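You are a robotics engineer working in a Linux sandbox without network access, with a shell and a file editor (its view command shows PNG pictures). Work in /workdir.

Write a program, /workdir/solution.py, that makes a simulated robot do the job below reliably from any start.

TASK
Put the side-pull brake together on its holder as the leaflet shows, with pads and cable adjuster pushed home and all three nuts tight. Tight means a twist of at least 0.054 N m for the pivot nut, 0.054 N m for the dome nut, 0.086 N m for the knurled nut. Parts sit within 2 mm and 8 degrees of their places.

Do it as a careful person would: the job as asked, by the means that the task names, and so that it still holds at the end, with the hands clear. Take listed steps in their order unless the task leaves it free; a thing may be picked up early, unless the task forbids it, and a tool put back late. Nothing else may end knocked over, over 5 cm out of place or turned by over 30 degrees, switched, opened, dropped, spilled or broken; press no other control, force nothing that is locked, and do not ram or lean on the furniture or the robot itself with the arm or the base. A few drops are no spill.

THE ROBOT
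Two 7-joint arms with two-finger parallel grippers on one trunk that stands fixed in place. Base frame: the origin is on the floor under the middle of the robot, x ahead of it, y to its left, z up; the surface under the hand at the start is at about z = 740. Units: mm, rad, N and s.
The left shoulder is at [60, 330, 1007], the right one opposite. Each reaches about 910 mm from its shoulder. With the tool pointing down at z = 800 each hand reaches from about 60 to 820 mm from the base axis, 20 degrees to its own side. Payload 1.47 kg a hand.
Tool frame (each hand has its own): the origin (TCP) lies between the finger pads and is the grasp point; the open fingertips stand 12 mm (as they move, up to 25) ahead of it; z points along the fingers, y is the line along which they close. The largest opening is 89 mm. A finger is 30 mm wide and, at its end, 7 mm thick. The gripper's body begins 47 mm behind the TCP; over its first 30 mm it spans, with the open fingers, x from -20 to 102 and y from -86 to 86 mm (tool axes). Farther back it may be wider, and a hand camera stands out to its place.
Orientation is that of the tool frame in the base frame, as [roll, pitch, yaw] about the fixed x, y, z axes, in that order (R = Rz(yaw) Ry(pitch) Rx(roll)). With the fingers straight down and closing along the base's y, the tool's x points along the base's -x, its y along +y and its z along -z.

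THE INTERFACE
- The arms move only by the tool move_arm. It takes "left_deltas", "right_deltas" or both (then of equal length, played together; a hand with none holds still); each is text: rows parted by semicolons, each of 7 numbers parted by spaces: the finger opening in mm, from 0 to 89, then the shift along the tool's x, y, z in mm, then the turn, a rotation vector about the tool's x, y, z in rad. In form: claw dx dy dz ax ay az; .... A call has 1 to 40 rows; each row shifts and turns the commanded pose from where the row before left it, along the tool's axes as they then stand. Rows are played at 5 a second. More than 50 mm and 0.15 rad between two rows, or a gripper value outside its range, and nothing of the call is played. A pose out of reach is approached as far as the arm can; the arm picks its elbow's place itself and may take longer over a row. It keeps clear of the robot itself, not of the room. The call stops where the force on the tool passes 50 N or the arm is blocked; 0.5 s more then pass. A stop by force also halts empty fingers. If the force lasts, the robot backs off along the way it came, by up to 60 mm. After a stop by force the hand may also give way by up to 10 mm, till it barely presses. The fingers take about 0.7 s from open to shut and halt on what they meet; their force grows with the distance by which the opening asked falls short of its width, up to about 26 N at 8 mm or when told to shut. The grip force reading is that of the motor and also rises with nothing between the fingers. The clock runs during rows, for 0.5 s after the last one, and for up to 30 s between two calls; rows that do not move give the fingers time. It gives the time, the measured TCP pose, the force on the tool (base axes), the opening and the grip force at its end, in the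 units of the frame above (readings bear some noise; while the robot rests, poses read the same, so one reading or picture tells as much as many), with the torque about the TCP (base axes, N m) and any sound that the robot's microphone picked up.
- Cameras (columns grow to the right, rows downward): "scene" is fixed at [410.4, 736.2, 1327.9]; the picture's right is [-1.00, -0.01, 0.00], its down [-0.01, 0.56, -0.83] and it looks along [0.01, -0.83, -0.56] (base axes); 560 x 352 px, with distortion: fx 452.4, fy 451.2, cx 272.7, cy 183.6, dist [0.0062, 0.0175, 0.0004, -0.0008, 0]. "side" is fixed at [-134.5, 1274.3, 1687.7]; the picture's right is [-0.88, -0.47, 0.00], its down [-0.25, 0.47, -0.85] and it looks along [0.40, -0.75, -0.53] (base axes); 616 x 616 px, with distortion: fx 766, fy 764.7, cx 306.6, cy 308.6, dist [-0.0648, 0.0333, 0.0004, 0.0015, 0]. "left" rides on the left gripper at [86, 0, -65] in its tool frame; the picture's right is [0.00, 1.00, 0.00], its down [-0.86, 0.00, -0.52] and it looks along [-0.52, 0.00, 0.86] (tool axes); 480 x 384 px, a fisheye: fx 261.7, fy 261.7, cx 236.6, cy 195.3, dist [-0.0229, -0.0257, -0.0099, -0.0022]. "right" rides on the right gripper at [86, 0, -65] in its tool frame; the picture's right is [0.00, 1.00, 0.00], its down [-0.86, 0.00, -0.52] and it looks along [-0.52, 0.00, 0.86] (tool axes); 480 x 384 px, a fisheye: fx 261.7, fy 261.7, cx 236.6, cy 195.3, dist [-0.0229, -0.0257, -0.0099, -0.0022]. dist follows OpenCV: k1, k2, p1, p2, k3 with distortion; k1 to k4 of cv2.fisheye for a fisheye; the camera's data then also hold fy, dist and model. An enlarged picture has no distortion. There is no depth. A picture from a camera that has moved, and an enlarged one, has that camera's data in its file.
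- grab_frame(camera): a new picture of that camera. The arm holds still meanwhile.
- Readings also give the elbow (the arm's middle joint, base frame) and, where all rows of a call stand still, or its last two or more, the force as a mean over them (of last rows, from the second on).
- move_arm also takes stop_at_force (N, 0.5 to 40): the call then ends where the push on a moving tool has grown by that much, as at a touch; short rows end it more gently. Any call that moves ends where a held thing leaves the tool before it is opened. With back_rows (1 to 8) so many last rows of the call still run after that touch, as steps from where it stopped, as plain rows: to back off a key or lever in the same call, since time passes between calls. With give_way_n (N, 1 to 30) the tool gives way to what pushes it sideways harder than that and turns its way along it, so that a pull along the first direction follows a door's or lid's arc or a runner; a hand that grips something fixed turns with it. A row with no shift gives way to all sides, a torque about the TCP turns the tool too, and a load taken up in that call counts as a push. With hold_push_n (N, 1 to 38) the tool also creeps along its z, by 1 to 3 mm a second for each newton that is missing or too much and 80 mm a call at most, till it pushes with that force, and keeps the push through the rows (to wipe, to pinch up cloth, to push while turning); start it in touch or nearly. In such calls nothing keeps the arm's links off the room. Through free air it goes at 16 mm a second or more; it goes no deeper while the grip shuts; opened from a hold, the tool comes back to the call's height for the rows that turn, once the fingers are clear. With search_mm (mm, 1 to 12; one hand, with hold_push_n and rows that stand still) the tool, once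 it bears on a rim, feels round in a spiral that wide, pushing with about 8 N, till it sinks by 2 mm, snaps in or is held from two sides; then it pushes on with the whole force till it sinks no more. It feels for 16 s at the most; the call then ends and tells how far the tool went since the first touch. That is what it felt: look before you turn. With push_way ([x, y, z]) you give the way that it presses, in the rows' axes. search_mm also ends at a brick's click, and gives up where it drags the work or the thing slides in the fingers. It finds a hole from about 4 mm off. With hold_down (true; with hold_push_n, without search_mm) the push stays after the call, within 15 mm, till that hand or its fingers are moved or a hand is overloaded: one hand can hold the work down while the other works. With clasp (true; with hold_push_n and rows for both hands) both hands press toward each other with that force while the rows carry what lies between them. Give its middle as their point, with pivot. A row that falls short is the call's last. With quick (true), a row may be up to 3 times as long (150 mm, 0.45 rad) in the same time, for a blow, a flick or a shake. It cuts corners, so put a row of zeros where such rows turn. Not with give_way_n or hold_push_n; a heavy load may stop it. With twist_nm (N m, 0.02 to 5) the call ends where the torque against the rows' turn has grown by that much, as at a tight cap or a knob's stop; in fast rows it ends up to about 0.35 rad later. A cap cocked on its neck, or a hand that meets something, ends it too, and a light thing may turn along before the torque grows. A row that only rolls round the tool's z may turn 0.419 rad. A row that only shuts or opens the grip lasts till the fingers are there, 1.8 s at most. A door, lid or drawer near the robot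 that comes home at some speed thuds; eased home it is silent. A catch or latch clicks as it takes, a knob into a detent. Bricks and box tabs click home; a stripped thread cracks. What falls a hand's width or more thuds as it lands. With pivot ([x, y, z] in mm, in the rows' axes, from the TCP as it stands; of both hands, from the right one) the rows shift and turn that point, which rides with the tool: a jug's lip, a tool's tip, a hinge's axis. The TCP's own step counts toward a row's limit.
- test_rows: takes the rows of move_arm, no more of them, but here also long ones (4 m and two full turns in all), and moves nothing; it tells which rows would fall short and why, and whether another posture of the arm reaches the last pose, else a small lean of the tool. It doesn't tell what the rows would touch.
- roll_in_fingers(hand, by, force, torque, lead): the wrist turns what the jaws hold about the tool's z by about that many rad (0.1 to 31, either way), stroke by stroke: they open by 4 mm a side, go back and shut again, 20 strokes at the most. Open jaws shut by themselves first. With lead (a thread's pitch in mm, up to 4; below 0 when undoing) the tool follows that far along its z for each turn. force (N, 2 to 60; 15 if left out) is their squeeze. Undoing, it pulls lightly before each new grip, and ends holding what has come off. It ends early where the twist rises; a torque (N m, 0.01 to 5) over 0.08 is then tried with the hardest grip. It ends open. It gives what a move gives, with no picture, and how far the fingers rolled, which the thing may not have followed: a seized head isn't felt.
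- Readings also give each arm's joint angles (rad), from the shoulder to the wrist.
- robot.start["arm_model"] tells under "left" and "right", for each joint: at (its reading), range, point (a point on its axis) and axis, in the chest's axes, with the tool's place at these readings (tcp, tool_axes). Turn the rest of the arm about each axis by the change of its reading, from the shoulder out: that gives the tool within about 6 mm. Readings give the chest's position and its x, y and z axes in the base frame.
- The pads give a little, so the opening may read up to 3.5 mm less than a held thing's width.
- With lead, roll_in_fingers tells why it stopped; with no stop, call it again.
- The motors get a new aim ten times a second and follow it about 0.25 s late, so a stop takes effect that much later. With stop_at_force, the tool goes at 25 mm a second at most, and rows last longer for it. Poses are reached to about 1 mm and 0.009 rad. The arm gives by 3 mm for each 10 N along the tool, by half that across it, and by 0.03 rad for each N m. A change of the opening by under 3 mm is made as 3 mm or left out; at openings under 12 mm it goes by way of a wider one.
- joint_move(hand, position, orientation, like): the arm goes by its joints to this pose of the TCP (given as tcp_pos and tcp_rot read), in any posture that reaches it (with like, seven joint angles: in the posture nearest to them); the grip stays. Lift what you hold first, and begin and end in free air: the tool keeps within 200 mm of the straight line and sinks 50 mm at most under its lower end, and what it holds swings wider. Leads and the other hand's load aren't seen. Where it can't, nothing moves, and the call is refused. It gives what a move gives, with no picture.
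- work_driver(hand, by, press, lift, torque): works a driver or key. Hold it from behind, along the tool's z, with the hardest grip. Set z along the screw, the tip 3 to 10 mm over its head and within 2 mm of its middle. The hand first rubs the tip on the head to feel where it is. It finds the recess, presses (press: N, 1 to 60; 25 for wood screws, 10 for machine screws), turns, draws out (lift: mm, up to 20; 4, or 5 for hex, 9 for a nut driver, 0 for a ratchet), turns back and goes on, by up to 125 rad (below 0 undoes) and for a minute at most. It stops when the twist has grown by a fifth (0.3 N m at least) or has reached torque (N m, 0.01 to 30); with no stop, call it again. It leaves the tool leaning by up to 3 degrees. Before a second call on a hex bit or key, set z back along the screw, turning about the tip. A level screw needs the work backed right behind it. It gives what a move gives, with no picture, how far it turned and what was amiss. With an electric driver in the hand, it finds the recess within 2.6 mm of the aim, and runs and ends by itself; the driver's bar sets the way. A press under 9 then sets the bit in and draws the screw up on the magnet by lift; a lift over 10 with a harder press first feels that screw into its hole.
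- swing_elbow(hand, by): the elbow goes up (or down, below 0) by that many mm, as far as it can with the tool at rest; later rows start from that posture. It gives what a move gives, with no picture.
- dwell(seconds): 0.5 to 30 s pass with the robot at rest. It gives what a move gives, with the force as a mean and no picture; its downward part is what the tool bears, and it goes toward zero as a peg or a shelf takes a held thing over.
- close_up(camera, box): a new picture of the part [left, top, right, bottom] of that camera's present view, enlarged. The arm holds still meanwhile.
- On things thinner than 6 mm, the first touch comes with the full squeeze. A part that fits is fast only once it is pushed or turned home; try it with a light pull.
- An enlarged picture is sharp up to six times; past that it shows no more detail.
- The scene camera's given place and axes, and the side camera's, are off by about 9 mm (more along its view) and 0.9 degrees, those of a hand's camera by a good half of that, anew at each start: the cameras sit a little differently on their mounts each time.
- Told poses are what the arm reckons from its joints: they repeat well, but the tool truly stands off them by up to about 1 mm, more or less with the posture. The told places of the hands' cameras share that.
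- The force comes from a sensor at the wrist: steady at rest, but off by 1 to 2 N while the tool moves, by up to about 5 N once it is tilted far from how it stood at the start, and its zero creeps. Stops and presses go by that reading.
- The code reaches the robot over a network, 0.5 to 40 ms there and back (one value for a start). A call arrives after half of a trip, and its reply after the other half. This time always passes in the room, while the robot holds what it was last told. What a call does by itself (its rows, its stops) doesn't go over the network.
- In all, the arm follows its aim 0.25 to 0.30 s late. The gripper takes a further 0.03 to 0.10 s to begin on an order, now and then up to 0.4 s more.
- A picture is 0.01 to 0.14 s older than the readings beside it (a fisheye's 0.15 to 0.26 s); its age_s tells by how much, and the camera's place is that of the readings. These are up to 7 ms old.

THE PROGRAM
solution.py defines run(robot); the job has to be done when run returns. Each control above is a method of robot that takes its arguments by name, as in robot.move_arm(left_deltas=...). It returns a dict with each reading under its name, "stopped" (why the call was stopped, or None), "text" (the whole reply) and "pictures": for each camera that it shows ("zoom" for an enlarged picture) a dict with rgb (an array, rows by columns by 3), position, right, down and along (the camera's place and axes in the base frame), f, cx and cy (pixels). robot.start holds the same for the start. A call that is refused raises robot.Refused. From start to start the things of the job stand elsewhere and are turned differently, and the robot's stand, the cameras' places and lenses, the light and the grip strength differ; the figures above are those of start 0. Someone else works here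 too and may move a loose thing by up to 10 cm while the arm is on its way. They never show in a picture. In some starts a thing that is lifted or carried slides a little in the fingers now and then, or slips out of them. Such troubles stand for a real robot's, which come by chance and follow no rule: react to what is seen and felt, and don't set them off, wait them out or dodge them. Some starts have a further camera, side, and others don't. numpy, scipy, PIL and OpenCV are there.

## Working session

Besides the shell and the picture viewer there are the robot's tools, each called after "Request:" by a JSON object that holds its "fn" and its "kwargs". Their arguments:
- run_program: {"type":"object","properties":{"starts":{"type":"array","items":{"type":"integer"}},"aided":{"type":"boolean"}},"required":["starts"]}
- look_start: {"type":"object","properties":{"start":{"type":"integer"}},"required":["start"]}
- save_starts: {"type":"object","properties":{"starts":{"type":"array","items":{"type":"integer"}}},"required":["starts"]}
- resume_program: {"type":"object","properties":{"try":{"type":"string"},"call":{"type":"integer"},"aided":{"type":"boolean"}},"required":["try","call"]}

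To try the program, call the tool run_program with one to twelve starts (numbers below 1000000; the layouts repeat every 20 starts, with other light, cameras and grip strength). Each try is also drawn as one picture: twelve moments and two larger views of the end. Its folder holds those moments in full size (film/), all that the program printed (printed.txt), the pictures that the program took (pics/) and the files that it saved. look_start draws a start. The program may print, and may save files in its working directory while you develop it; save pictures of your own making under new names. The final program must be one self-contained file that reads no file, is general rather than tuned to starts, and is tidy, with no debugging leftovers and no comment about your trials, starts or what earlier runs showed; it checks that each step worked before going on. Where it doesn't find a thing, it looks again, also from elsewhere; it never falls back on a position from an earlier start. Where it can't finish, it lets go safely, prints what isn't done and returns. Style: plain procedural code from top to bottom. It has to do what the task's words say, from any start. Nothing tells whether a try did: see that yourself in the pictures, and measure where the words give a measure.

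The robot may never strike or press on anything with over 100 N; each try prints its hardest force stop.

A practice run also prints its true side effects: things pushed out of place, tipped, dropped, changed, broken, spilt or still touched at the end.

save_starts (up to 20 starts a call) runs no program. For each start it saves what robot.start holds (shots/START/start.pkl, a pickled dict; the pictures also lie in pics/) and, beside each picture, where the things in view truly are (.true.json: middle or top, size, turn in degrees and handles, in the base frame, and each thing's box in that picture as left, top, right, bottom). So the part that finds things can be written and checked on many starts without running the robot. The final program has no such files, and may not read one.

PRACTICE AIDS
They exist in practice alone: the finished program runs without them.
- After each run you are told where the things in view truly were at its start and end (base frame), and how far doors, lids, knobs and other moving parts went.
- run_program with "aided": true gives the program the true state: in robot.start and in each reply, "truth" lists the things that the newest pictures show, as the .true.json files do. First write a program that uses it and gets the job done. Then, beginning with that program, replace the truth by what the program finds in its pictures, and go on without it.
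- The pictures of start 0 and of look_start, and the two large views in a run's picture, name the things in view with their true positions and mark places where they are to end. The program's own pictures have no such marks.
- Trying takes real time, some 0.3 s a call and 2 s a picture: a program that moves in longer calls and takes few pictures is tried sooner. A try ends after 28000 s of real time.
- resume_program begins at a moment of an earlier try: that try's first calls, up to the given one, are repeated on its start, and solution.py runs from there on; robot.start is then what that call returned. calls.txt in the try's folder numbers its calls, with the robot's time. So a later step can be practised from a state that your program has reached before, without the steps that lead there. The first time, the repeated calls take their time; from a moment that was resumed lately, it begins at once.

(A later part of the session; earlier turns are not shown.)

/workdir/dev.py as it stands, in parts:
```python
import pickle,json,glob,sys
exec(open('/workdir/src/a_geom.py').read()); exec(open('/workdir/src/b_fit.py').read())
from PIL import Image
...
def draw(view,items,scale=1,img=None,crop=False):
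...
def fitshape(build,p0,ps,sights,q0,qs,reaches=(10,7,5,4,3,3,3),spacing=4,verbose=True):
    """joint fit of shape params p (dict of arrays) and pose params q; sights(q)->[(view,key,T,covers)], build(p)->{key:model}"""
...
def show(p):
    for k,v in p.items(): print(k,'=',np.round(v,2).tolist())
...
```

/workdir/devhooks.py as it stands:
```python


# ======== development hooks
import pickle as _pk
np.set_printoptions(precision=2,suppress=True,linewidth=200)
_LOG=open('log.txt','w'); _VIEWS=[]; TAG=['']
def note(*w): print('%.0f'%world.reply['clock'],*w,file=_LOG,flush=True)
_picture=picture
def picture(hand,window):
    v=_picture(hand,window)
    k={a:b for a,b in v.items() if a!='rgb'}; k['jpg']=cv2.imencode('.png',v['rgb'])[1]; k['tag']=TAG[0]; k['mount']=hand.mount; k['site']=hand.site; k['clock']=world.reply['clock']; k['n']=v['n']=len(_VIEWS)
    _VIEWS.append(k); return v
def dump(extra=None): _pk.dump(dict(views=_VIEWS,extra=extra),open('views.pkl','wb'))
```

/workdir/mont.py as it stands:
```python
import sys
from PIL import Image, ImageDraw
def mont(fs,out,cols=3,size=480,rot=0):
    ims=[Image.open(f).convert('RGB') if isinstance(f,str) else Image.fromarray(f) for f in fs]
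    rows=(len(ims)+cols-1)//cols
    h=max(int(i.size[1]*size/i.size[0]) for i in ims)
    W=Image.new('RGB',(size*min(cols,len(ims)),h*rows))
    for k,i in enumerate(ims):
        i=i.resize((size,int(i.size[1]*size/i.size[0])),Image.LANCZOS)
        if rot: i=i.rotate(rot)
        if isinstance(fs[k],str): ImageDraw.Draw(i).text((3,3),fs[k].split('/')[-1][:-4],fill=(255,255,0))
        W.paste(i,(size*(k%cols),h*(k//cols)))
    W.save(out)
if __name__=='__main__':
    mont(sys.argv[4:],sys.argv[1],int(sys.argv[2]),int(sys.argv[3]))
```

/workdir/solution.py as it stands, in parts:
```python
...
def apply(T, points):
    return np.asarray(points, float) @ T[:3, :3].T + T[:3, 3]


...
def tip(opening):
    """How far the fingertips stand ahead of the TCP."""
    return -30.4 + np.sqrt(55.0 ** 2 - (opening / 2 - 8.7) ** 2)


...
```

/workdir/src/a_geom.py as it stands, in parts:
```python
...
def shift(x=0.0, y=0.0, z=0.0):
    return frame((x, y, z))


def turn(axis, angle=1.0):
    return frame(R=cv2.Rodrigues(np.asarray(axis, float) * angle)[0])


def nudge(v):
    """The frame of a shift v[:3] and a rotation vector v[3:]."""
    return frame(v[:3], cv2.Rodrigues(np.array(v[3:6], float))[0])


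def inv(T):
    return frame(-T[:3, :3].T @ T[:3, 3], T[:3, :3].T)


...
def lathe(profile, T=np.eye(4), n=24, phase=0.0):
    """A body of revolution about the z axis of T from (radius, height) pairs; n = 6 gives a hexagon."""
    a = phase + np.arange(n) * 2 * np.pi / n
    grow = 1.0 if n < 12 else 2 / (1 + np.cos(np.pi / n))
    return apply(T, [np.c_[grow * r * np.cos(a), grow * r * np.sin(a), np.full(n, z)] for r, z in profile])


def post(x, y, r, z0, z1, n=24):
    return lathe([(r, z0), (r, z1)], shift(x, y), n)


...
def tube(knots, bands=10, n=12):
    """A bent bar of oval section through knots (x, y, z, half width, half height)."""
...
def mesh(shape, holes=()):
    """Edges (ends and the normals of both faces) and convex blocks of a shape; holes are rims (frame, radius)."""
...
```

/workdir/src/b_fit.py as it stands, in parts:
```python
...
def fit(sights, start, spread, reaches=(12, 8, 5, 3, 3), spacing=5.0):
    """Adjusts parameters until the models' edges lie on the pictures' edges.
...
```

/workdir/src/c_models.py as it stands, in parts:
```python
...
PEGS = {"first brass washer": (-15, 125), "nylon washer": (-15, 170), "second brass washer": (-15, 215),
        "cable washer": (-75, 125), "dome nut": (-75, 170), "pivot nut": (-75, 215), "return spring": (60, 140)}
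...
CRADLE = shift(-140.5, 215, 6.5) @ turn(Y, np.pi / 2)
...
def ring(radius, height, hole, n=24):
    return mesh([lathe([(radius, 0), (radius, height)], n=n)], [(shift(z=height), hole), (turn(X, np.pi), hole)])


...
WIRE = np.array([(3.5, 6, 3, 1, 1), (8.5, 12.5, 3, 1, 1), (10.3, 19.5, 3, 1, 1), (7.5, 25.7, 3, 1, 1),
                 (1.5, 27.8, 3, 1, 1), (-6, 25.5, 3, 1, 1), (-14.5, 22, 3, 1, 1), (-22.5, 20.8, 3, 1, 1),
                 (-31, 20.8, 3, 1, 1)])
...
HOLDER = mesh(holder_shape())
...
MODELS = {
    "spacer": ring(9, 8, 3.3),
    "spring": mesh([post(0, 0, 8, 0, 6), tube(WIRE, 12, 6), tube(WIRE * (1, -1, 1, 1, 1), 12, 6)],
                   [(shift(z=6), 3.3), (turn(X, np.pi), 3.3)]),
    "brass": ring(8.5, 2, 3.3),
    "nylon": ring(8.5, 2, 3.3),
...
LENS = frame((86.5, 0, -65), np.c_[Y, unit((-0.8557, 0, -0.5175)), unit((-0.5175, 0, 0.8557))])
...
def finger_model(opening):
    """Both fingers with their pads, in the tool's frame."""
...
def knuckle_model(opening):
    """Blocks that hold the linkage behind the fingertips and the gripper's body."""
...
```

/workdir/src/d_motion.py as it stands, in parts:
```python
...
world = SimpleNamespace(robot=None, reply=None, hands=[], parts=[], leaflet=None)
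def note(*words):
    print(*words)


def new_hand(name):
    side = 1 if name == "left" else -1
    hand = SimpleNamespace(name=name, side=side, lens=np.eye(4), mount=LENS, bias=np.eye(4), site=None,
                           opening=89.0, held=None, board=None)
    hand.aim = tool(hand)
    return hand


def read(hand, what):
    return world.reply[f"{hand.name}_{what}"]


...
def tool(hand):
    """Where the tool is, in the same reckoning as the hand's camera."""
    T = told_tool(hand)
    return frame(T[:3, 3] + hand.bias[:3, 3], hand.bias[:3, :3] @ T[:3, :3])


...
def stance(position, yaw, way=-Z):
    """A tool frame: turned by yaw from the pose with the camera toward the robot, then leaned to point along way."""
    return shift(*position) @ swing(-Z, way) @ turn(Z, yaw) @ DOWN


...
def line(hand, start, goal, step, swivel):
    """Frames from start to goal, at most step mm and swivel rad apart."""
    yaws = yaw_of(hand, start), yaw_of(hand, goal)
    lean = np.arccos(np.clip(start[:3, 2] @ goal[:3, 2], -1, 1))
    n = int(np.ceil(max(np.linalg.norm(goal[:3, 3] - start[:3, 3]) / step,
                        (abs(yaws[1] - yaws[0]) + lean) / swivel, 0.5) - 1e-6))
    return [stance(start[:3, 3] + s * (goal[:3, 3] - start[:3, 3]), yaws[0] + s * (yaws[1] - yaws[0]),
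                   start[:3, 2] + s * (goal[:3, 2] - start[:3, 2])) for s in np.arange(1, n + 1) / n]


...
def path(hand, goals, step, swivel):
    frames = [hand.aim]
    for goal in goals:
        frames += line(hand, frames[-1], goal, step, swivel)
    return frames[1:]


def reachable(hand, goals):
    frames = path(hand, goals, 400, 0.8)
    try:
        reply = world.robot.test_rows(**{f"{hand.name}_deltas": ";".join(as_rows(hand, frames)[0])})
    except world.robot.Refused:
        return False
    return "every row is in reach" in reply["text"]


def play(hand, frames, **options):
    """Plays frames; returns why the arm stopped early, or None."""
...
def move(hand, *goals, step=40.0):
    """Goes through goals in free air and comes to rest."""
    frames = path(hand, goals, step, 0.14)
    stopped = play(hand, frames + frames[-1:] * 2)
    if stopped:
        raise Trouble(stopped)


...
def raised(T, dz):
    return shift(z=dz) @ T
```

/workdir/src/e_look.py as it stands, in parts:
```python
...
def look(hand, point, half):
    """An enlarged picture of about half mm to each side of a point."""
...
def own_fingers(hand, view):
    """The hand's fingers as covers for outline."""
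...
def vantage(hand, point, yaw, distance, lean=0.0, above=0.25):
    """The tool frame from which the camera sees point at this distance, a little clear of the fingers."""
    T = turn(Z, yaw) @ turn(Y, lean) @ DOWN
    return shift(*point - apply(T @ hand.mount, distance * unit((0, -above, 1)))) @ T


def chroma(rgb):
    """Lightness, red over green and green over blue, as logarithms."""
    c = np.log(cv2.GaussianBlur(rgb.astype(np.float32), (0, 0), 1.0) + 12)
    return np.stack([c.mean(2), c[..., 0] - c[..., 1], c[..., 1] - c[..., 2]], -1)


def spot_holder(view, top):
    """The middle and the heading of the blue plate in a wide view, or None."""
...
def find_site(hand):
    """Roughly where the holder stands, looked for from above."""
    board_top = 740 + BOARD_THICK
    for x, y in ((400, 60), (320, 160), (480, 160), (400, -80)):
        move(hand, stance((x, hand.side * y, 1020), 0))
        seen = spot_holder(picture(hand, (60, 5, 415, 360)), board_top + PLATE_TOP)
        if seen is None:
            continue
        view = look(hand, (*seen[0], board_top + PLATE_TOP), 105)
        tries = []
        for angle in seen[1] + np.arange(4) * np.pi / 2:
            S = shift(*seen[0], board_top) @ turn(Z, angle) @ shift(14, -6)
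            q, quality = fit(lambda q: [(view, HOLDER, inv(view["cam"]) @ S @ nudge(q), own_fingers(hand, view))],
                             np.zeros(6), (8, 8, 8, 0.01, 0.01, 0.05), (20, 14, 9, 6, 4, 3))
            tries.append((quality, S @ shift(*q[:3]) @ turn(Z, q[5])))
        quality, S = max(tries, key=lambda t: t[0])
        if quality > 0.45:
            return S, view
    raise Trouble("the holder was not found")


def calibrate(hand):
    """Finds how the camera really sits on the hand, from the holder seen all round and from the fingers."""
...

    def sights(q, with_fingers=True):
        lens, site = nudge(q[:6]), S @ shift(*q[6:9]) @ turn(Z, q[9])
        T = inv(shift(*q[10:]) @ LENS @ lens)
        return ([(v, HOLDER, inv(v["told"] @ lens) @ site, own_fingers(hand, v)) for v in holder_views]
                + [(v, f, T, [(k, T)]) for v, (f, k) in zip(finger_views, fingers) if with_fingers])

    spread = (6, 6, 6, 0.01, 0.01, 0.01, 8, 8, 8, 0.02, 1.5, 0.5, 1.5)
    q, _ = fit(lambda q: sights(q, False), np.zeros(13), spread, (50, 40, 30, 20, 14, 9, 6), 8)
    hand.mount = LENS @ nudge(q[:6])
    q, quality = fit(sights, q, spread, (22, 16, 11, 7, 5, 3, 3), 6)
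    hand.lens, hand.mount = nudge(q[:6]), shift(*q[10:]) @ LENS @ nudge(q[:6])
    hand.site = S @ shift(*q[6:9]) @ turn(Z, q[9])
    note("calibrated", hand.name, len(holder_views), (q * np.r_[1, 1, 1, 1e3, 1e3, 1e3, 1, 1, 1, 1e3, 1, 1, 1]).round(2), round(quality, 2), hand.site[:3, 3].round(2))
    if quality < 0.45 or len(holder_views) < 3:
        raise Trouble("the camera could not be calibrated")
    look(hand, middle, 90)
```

```bash
cd /workdir; cat runs/009_start*/log.txt; cat >> dev.py <<'EOF'
def loadrun(d):
    D=pickle.load(open(d+'/views.pkl','rb'))
    for v in D['views']: v['rgb']=cv2.imdecode(v.pop('jpg'),1)
    return D['views'],D['extra']
EOF
python3 - <<'EOF'
exec(open('/workdir/dev.py').read())
V,T=loadrun('runs/009_start7')
for v in V: print(v['n'],v['hand'],v['tag'],v['rgb'].shape,round(v['f']))
mont([v['rgb'] for v in V if v['tag']!='cal'],'pics/a.png',5,360)
EOF
```

```text
13 calibrated right 4 [ 6.77  6.81  2.74 -0.    7.04 -3.35  6.73  9.5   2.42  7.28  0.84  0.23 -0.25] 0.74 [536.32 -19.19 750.47]
54 calibrated left 4 [  5.27  -4.18   0.12   3.95  -7.26   8.55  -6.31   2.55  -1.92 -11.08   0.26  -0.23   0.07] 0.74 [535.31 -21.1  750.83]
13 calibrated right 4 [  3.58   3.92   3.67  16.58   9.86 -11.02  -1.34   8.32  -4.44  14.88   0.18  -0.25   0.32] 0.75 [584.81 -20.82 750.78]
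53 calibrated left 4 [-0.75 -0.65 -7.82 -7.45 -1.59 -0.44 -3.09 -0.5  10.24 -1.9   0.17 -0.26 -0.74] 0.66 [584.43 -19.82 749.65]
0 right cal (480, 480, 3) 186
1 right cal (480, 480, 3) 859
2 right cal (480, 480, 3) 414
3 right cal (480, 480, 3) 300
4 right cal (480, 480, 3) 568
5 right cal (480, 480, 3) 498
6 right cal (480, 480, 3) 414
7 right cal (480, 480, 3) 858
8 right cal (480, 480, 3) 403
9 right survey (480, 480, 3) 217
10 right survey (480, 480, 3) 217
11 right ('red brake arm', [611.0, -267.0, 754.0], 0.0, 7) (480, 480, 3) 580
12 right ('red brake arm', [611.0, -267.0, 754.0], 0.0, 7) (480, 480, 3) 575
13 right ('silver brake arm', [420.0, -193.0, 751.0], 116.0, 30) (480, 480, 3) 576
14 right ('silver brake arm', [420.0, -193.0, 751.0], 116.0, 30) (480, 480, 3) 577
15 left cal (480, 480, 3) 186
16 left cal (480, 480, 3) 835
17 left cal (480, 480, 3) 186
18 left cal (480, 480, 3) 186
19 left cal (480, 480, 3) 652
20 left cal (480, 480, 3) 416
21 left cal (480, 480, 3) 300
22 left cal (480, 480, 3) 566
23 left cal (480, 480, 3) 498
24 left cal (480, 480, 3) 414
25 left cal (480, 480, 3) 858
26 left cal (480, 480, 3) 442
27 left survey (480, 480, 3) 217
28 left survey (480, 480, 3) 217
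29 left ('pivot spacer', [693.0, 125.0, 749.0], 92.0, 90) (480, 480, 3) 1200
30 left ('pivot spacer', [693.0, 125.0, 749.0], 92.0, 90) (480, 480, 3) 1197
31 left ('brake pad', [375.0, 145.0, 745.0], -110.0, 90) (480, 480, 3) 1198
32 left ('brake pad', [375.0, 145.0, 745.0], -110.0, 90) (480, 480, 3) 1200
33 left ('brake pad', [468.0, 51.0, 770.0], 144.0, 0) (480, 480, 3) 1203
34 left ('brake pad', [468.0, 51.0, 770.0], 144.0, 0) (480, 480, 3) 1197
35 left ('knurled nut', [471.0, -47.0, 753.0], 17.0, 0) (480, 480, 3) 1197
36 left ('knurled nut', [471.0, -47.0, 753.0], 17.0, 0) (480, 480, 3) 1197
37 left pegs (480, 480, 3) 598
38 left spring (480, 480, 3) 1143
39 left adjuster (480, 480, 3) 1137
```

View /workdir/pics/a.png

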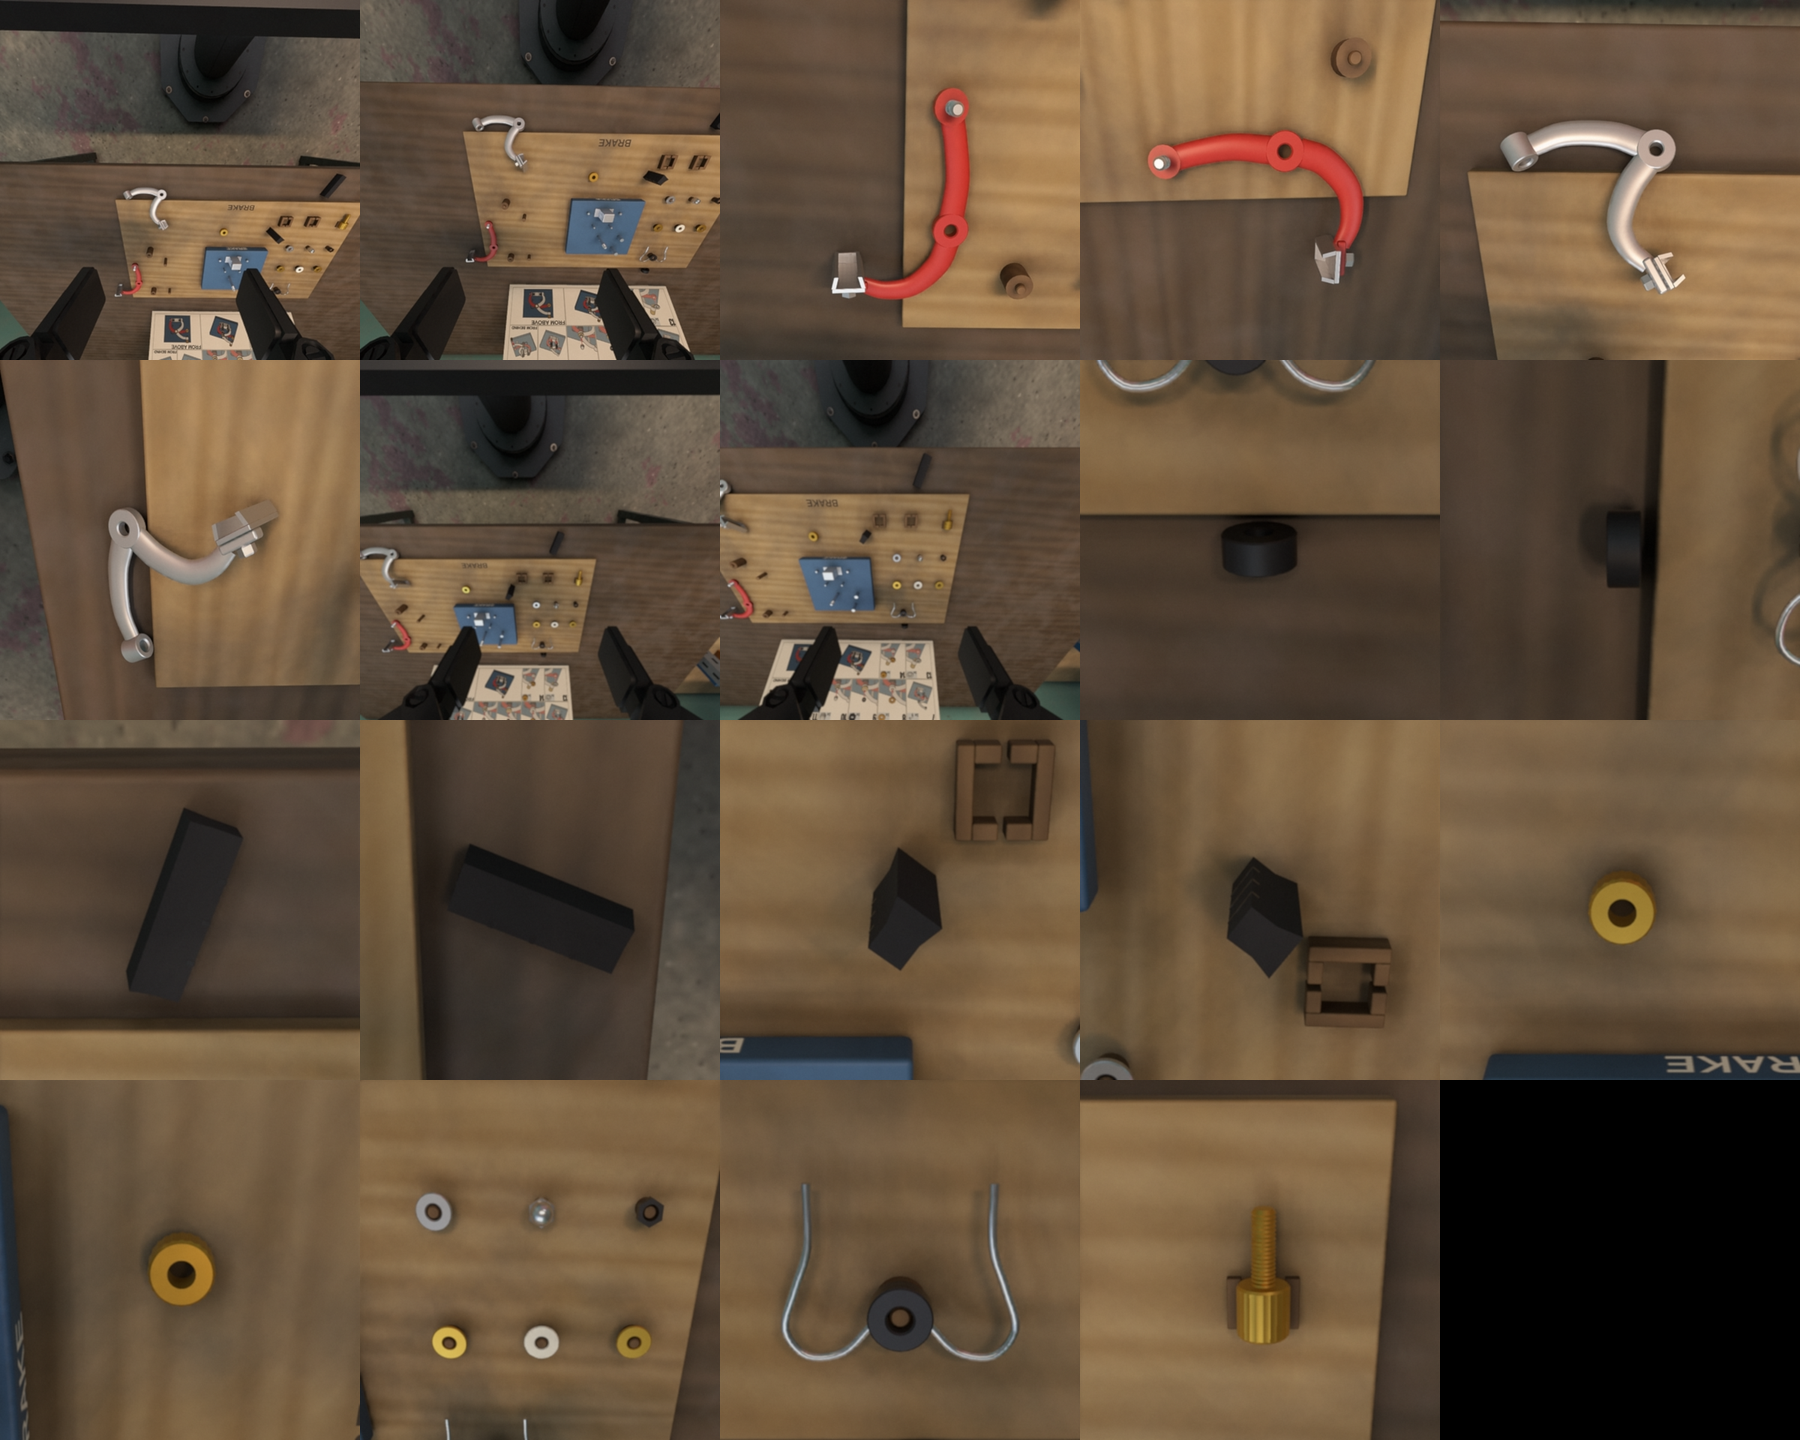

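```bash
cd /workdir; sed -i "s#^exec(open('/workdir/src/a_geom.py').read()); exec(open('/workdir/src/b_fit.py').read())#for _f in sorted(glob.glob('/workdir/src/[a-y]_*.py')): exec(compile(open(_f).read(),_f,'exec'))#" dev.py
python3 - <<'EOF'
exec(open('/workdir/dev.py').read())
ims=[]
for run in ('runs/009_start7','runs/009_start5'):
  V,T=loadrun(run)
  for v in V:
    S=v['site']
    if v['tag']=='pegs':
        C=inv(v['cam'])@S
        it=[(MODELS[m],C@shift(*PEGS[n],8)) for n,m in (("first brass washer",'brass'),('nylon washer','nylon'),('second brass washer','brass'),('cable washer','steel'),('dome nut','dome'),('pivot nut','nut'))]
        ims.append(draw(v,it,2))
    if v['tag']=='spring':
        ims.append(draw(v,[(MODELS['spring'],inv(v['cam'])@S@shift(60,140,8))],2))
    if v['tag']=='adjuster':
        ims.append(draw(v,[(MODELS['adjuster'],inv(v['cam'])@S@CRADLE)],2))
mont(ims,'pics/a.png',3,600)
EOF
```

```text
(no output)
```

View /workdir/pics/a.png

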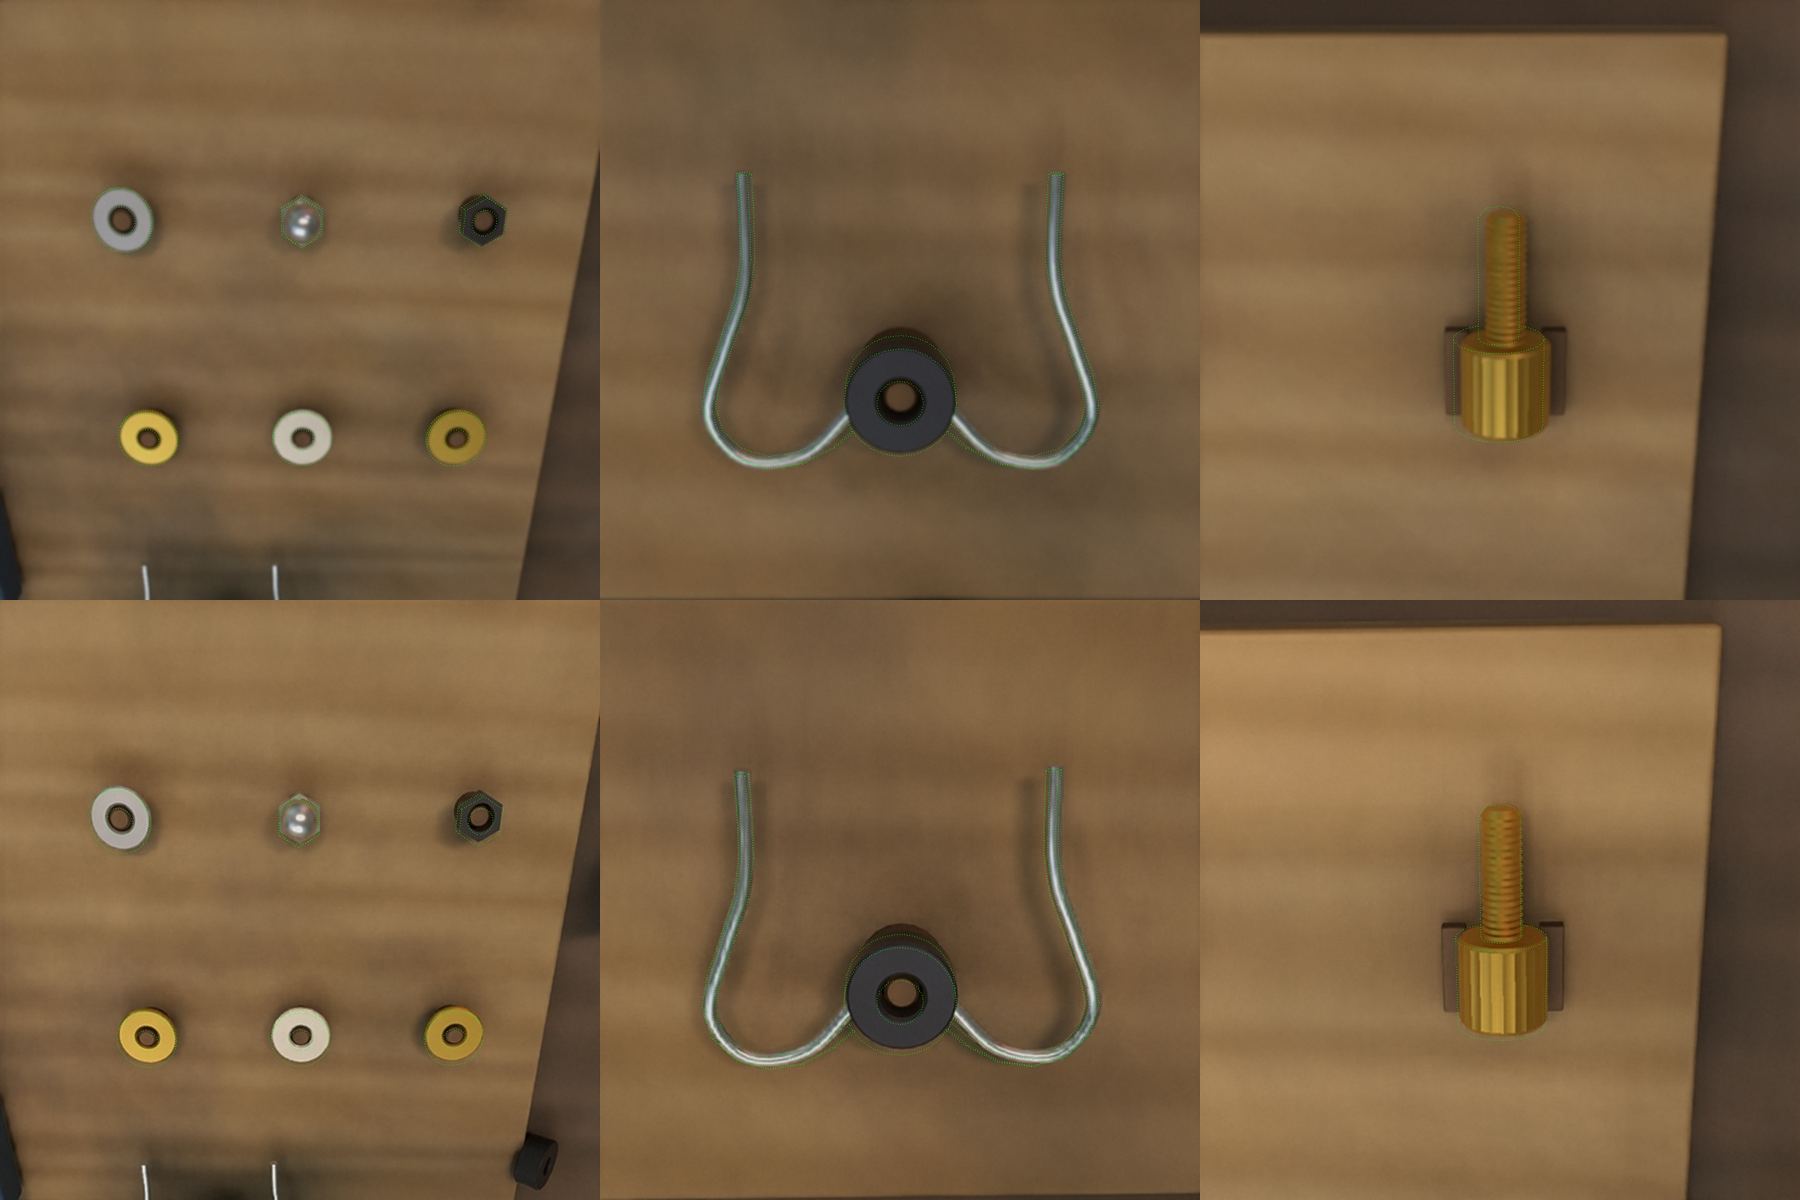

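```bash
cd /workdir; cat > m_small2.py <<'EOF'
exec(open('/workdir/dev.py').read())
R=[loadrun(r)[0] for r in ('runs/009_start7','runs/009_start5')]
def views(tag): return [v for V in R for v in V if v['tag']==tag]
def go(tag,build,p0,ps,T0,key='m'):
    vs=views(tag)
    sights=lambda q:[(v,key,inv(v['cam'])@v['site']@shift(q[3*i],q[3*i+1])@T0@turn(Z,q[3*i+2]),()) for i,v in enumerate(vs)]
    p,q=fitshape(build,p0,ps,sights,np.zeros(3*len(vs)),[2,2,.01]*len(vs),verbose=False); show(p); print('   q',q); return p
p=go('spring',lambda p:{'m':mesh([post(0,0,p['r'],0,6)]+[tube(np.c_[p['w']*(1,s),np.full(9,3),np.full(9,p['t']),np.full(9,p['t'])],14,6) for s in (1,-1)],[(shift(z=6),p['h'])])},dict(r=8.,h=3.3,t=1.,w=WIRE[:,:2].copy()),{'*':1},shift(60,140,8))
for n,r in (("first brass washer",8.5),('nylon washer',8.5),('second brass washer',8.5),('cable washer',9.)):
    print(n); go('pegs',lambda p:{'m':ring(p['r'],2,p['h'])},dict(r=r,h=3.3),{'*':1},shift(*PEGS[n],8))
print('nut'); go('pegs',lambda p:{'m':ring(p['r'],5,p['h'],6)},dict(r=7.,h=3.3),{'*':1},shift(*PEGS['pivot nut'],8))
print('dome'); go('pegs',lambda p:{'m':mesh([lathe([(p['r'],0),(p['r'],5)],n=6),lathe([(4.7, 5), (4.7, 6.3), (4.3, 8.1), (3.3, 9.6), (1.8, 10.65), (0.3, 11)], n=16)])},dict(r=7.),{'*':1},shift(*PEGS['dome nut'],8))
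print('adj'); go('adjuster',lambda p:{'m':mesh([post(0,0,p['r'],0,p['h']),lathe([(p['t']-.85,-p['l']),(p['t'],-p['l']+1),(p['t'],0)],n=16)])},dict(r=6.5,h=13.2,t=2.85,l=18.),{'*':1},CRADLE)
for t in json.load(open('shots/0/pics/000_side.true.json'))['things']: print(t['name'],t['size'])
EOF
python3 m_small2.py
```

```text
r = 7.77
h = 3.53
t = 0.51
w = [[2.71, 6.94], [8.56, 12.57], [10.99, 19.35], [7.93, 26.24], [1.59, 27.87], [-5.82, 25.14], [-14.51, 21.89], [-22.47, 20.97], [-30.84, 21.03]]
   q [-0.23 -0.11  0.   -0.64  0.1   0.  ]
first brass washer
r = 8.1
h = 3.44
   q [-0.32  0.42 -0.   -1.21  0.4  -0.  ]
nylon washer
r = 8.4
h = 3.2
   q [-0.46  0.25 -0.   -1.42  0.18 -0.  ]
second brass washer
r = 8.12
h = 3.44
   q [-0.4   0.16  0.   -1.24 -0.06 -0.  ]
cable washer
r = 7.26
h = 3.32
   q [-0.11  0.27 -0.   -0.9   0.34 -0.  ]
nut
r = 5.81
h = 3.27
   q [-0.34 -0.12 -0.   -0.99 -0.15  0.  ]
dome
r = 6.0
   q [-0.18  0.21 -0.   -0.83  0.14  0.  ]
adj
r = 6.44
h = 12.93
t = 2.72
l = 17.75
   q [ 0.07  1.01  0.   -0.38  0.27 -0.  ]
pivot spacer [18.0, 18.0, 8.0]
return spring [60.0, 44.0, 6.0]
brass washer [17.0, 17.0, 2.0]
red brake arm [102.0, 69.0, 34.0]
nylon washer [17.0, 17.0, 2.0]
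silver brake arm [72.0, 96.0, 34.0]
brass washer [17.0, 17.0, 2.0]
brake pad [13.0, 12.0, 42.0]
brake pad [13.0, 12.0, 42.0]
cable adjuster [13.0, 13.0, 31.0]
cable washer [15.0, 15.0, 2.0]
pivot nut [10.0, 12.0, 5.0]
dome nut [10.0, 12.0, 11.0]
knurled nut [16.0, 16.0, 8.0]
brake holder [136.0, 122.0, 60.0]
brake board [490.0, 280.0, 37.0]
```

```bash
cd /workdir; python3 - <<'EOF'
exec(open('/workdir/dev.py').read())
V,T=loadrun('runs/009_start7')
mont([V[i]['rgb'] for i in (15,16,17,18,19,20,22,24)],'pics/a.png',4,400)
for i in (15,17,18): print(spot_holder(V[i],765))
EOF
```

```text
(array([560.35,  -9.42]), np.float64(0.0034391895869715153))
None
(array([564.13,  -6.34]), np.float64(0.003951893349744354))
```

View /workdir/pics/a.png

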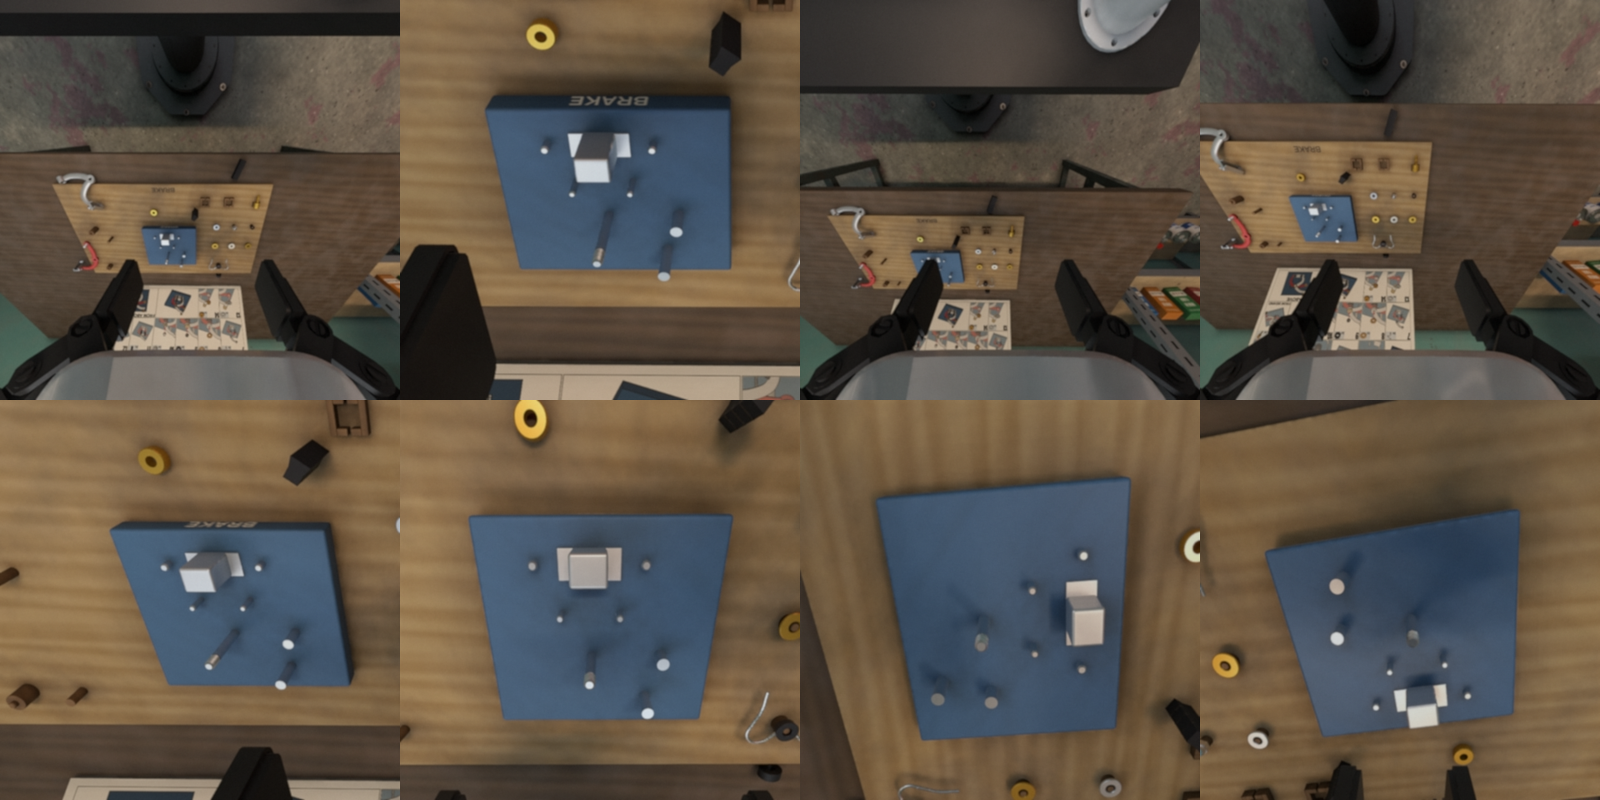

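```bash
cd /workdir; cat > t2.py <<'EOF'
exec(open('/workdir/dev.py').read())
import time
V,T=loadrun('runs/009_start7')
hand=SimpleNamespace(mount=LENS)
view=V[16]; seen=spot_holder(V[15],765)
for angle in seen[1] + np.arange(4) * np.pi / 2:
    S = shift(*seen[0], 749) @ turn(Z, angle) @ shift(14, -6)
    for reaches in ((20, 14, 9, 6, 4, 3),(40,30,20, 14, 9, 6, 4, 3)):
        q, quality = fit(lambda q: [(view, HOLDER, inv(view["cam"]) @ S @ nudge(q), own_fingers(hand, view))],
                     np.zeros(6), (8, 8, 8, 0.01, 0.01, 0.05), reaches)
        print(angle,q,quality)
v=V[26]; hand.mount=v['mount']; lens=inv(v['told'])@v['cam']
ims=[]
for i in (19,20,22,24):
    w=V[i]; ims.append(draw(w,[(HOLDER,inv(w['told']@lens)@v['site'],own_fingers(hand,w))],2))
for i in (21,23,25):
    w=V[i]; T=inv(hand.mount); ims.append(draw(w,[(finger_model(w['opening']),T,[(knuckle_model(w['opening']),T)])],2))
mont(ims,'pics/a.png',4,480)
EOF
python3 t2.py
```

```text
0.0034391895869715153 [ 4.49 -2.21 -8.45  0.    0.    0.  ] 0.38459802405128407
0.0034391895869715153 [12.98 -2.34 -9.07  0.    0.01 -0.  ] 0.774630938323426
1.574235516381868 [  4.57 -17.83 -20.92   0.01   0.    -0.  ] 0.36312617253485646
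1.574235516381868 [ 4.82 -6.47  0.23  0.    0.   -0.  ] 0.2941524404003379
3.1450318431767648 [-4.53  2.2  -8.48 -0.   -0.   -0.  ] 0.3522066737210081
3.1450318431767648 [-13.22   2.29  -9.01   0.    -0.01  -0.  ] 0.4919956372684664
4.715828169971661 [ -4.59  17.35 -20.17  -0.02  -0.    -0.  ] 0.36085754470019266
4.715828169971661 [-5.09 -7.58 24.51 -0.   -0.   -0.  ] 0.32841279203189494
```

View /workdir/pics/a.png

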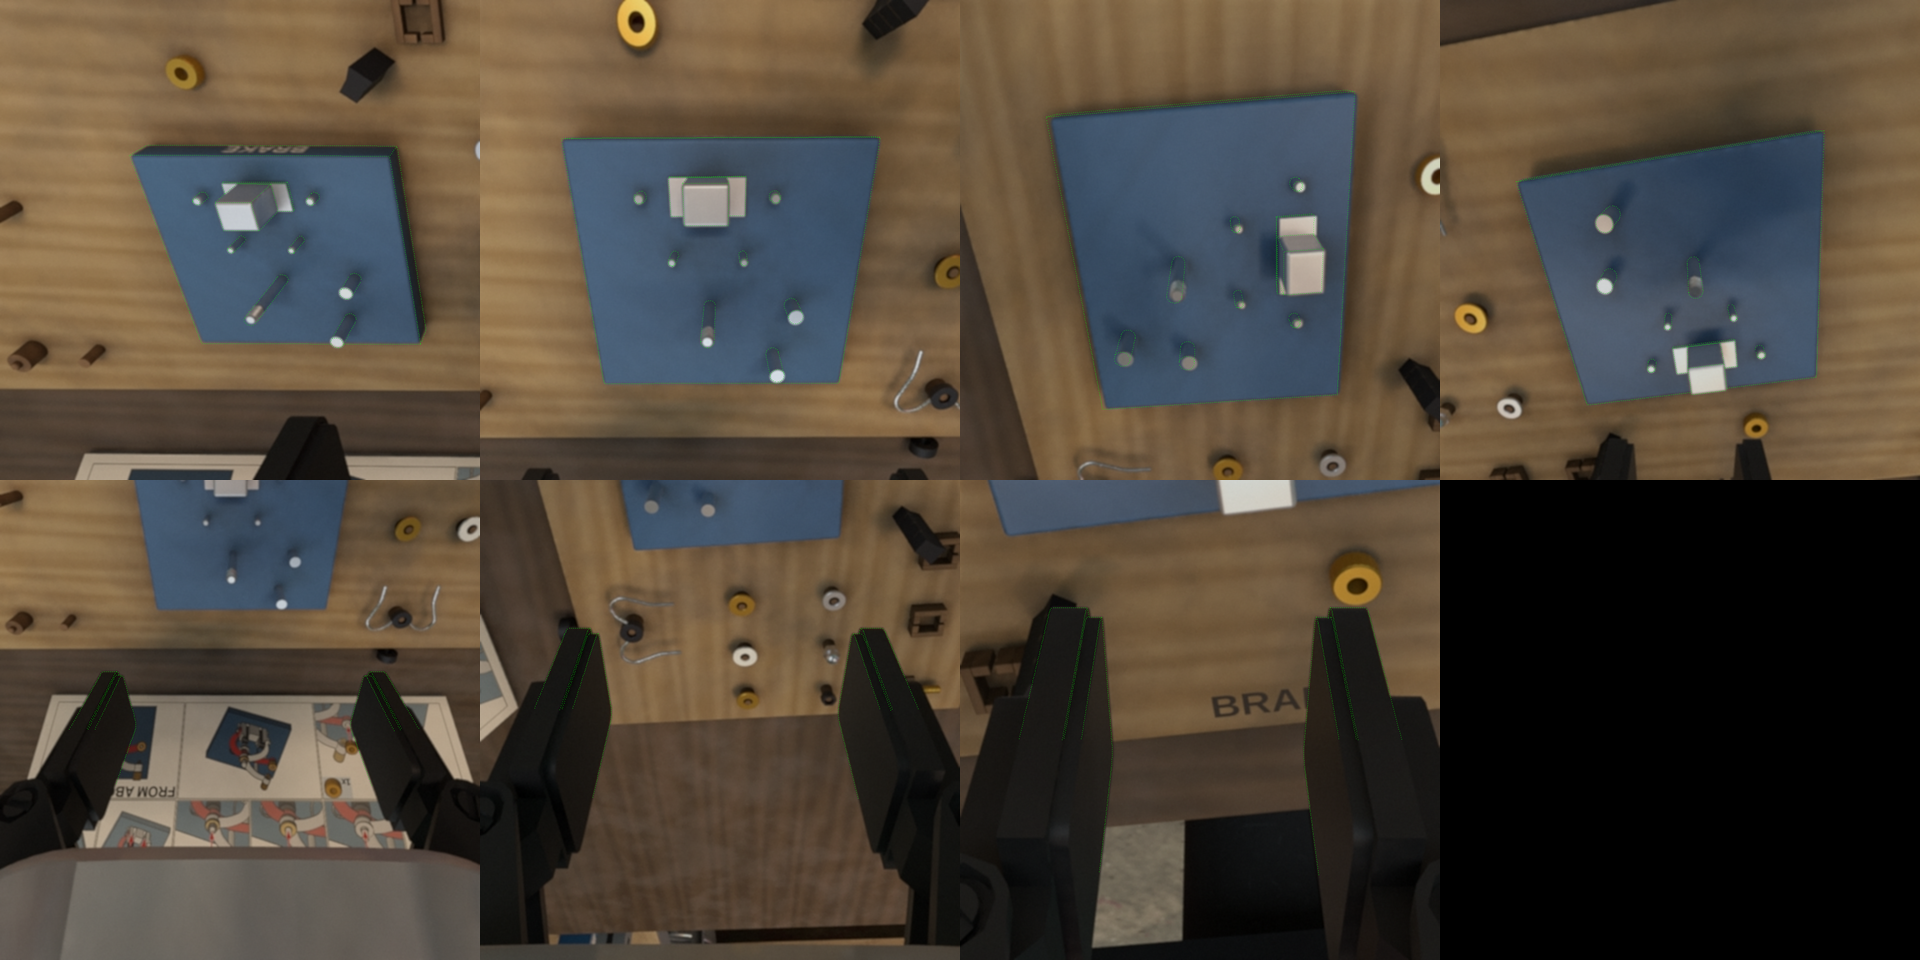

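```bash
cd /workdir; python3 - <<'EOF'
import re
s=open('src/e_look.py').read()
s=s.replace("(20, 14, 9, 6, 4, 3))\n            tries","(40, 30, 20, 14, 9, 6, 4, 3))\n            tries").replace("        if quality > 0.45:\n            return S, view","        if quality > 0.55:\n            return S, view")
old=s[s.index("    def sights(q, with_fingers=True):"):s.index("    hand.site = S @ shift(*q[6:9])")]
new='''    def sights(q, with_fingers=True):
        lens, site = nudge(q[:6]), S @ shift(*q[6:9]) @ turn(Z, q[9])
        T = inv(shift(*q[10:13]) @ LENS @ lens)
        return ([(v, HOLDER, inv(shift(*error) @ v["told"] @ lens) @ site, own_fingers(hand, v))
                 for v, error in zip(holder_views, q[13:].reshape(-1, 3))]
                + [(v, f, T, [(k, T)]) for v, (f, k) in zip(finger_views, fingers) if with_fingers])

    spread = np.r_[6, 6, 6, 0.01, 0.01, 0.01, 8, 8, 8, 0.02, 1.5, 0.5, 1.5, np.full(3 * len(holder_views), 0.3)]
    q, _ = fit(lambda q: sights(q, False), 0 * spread, spread, (50, 40, 30, 20, 14, 9, 6), 8)
    hand.mount = LENS @ nudge(q[:6])
    q, quality = fit(sights, q, spread, (22, 16, 11, 7, 5, 3, 3), 6)
    hand.lens, hand.mount = nudge(q[:6]), shift(*q[10:13]) @ LENS @ nudge(q[:6])
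'''
s=s.replace(old,new).replace("(q * np.r_[1, 1, 1, 1e3","(q[:13] * np.r_[1, 1, 1, 1e3")
s=s.replace('''def chroma(rgb):''','''def go_look(hand, point, half, distance=220.0, yaws=(0, 0.8, 1.6, 2.4, 3.1), above=0.25):
    """Takes the open hand to the first vantage in reach and looks at a point of the site; None if there is none."""
    point = apply(hand.site, point)
    for lean in (0.0, -0.25):
        for yaw in yaws:
            goals = route(hand, vantage(hand, point, hand.side * yaw, distance, lean, above))
            if reachable(hand, goals):
                move(hand, goals[0])
                hand.opening = 89.0
                move(hand, *goals[1:])
                return look(hand, point, half)
    return None


def chroma(rgb):''')
open('src/e_look.py','w').write(s)
s=open('src/d_motion.py').read()
s+='''

def route(hand, goal):
    """Goals that lead up, over everything on the board and down to goal."""
    level = hand.site[2, 3] + 140
    return [raised(T, max(level - T[2, 3], 0)) for T in (hand.aim, goal)] + [goal]
'''
s=s.replace('''    n = int(np.ceil(max(np.linalg.norm(goal[:3, 3] - start[:3, 3]) / step,
                        (abs(yaws[1] - yaws[0]) + lean) / swivel, 0.5) - 1e-6))''','''    n = int(np.ceil(max(np.linalg.norm(goal[:3, 3] - start[:3, 3]) / step,
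                        (abs(yaws[1] - yaws[0]) + lean) / swivel) - 1e-6))''')
s=s.replace('''    frames = path(hand, goals, step, 0.14)
    stopped = play(hand, frames + frames[-1:] * 2)''','''    frames = path(hand, goals, step, 0.14)
    stopped = play(hand, frames + frames[-1:] * 2)''')
s=s.replace('''    frames = path(hand, goals, 400, 0.8)
''','''    frames = path(hand, goals, 400, 0.8) or [hand.aim]
''')
open('src/d_motion.py','w').write(s)
EOF
cat > collect.py <<'EOF'
def run(robot):
    world.robot=robot; world.reply=robot.start
    world.hands=L,R=[new_hand('left'),new_hand('right')]
    park=lambda h: move(h,stance((330,h.side*470,1000),h.side*1.0))
    truth={}
    def upd():
        for t in robot.grab_frame(camera='scene').get('truth',[])+robot.start['truth']: truth[(t['name'],tuple(t['centre']))]=t
    park(L); park(R); upd()
    try:
      for h,o in ((R,L),(L,R)):
        TAG[0]='cal'; calibrate(h)
        TAG[0]='survey'
        for x,y in ((55,90),(55,280),(-175,280),(-175,90)):
            if go_look(h,(x,h.side*y,0),135,340,above=0.3) is None: note('no vantage',x,y)
        for t in list(truth.values()):
            p=apply(inv(h.site),t['centre'])
            mine=(t['centre'][1]>0)==(h is L)
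            if mine and t['name'] in('pivot spacer','red brake arm','silver brake arm','brake pad','knurled nut'):
                TAG[0]=(t['name'],t['centre'],t['yaw'],t['tilt'])
                for yaws in ((0,0.4,2.8),(1.6,2.0,1.2)):
                    if go_look(h,p+np.random.uniform(-8,8,3)*(1,1,0),85 if 'arm' in t['name'] else 50,220,yaws) is None: note('unreachable',t['name'],p,yaws)
        TAG[0]='touch'
        T=stance(apply(h.site,(22,-35,16+tip(17)+4)),h.side*1.57); h.opening=17
        move(h,*route(h,T)); v=look(h,apply(h.site,(0,0,25)),80); f0=np.array(read(h,'ft_force'))
        st=play(h,path(h,[raised(T,-9)],0.5,.1),stop_at_force=3); play(h,[h.aim]*3); f=np.array(read(h,'ft_force'))-f0
        v=look(h,apply(h.site,(0,0,25)),80)
        q,ql=fit(lambda q:[(v,HOLDER,inv(v['cam'])@h.site@nudge(q),own_fingers(h,v))],np.zeros(6),(1,1,1,.003,.003,.003))
        note('touch',st,f,'tip z',(apply(inv(h.site)@tool(h),(0,0,tip(17)))[2]-16).round(2),'site refit',q[:3],q[3:]*1e3,round(ql,2))
        move(h,raised(h.aim,120)); park(h)
    finally: dump(list(truth.values()))
EOF
cat src/[a-y]_*.py devhooks.py collect.py > solution.py
```

```text
(no output)
```

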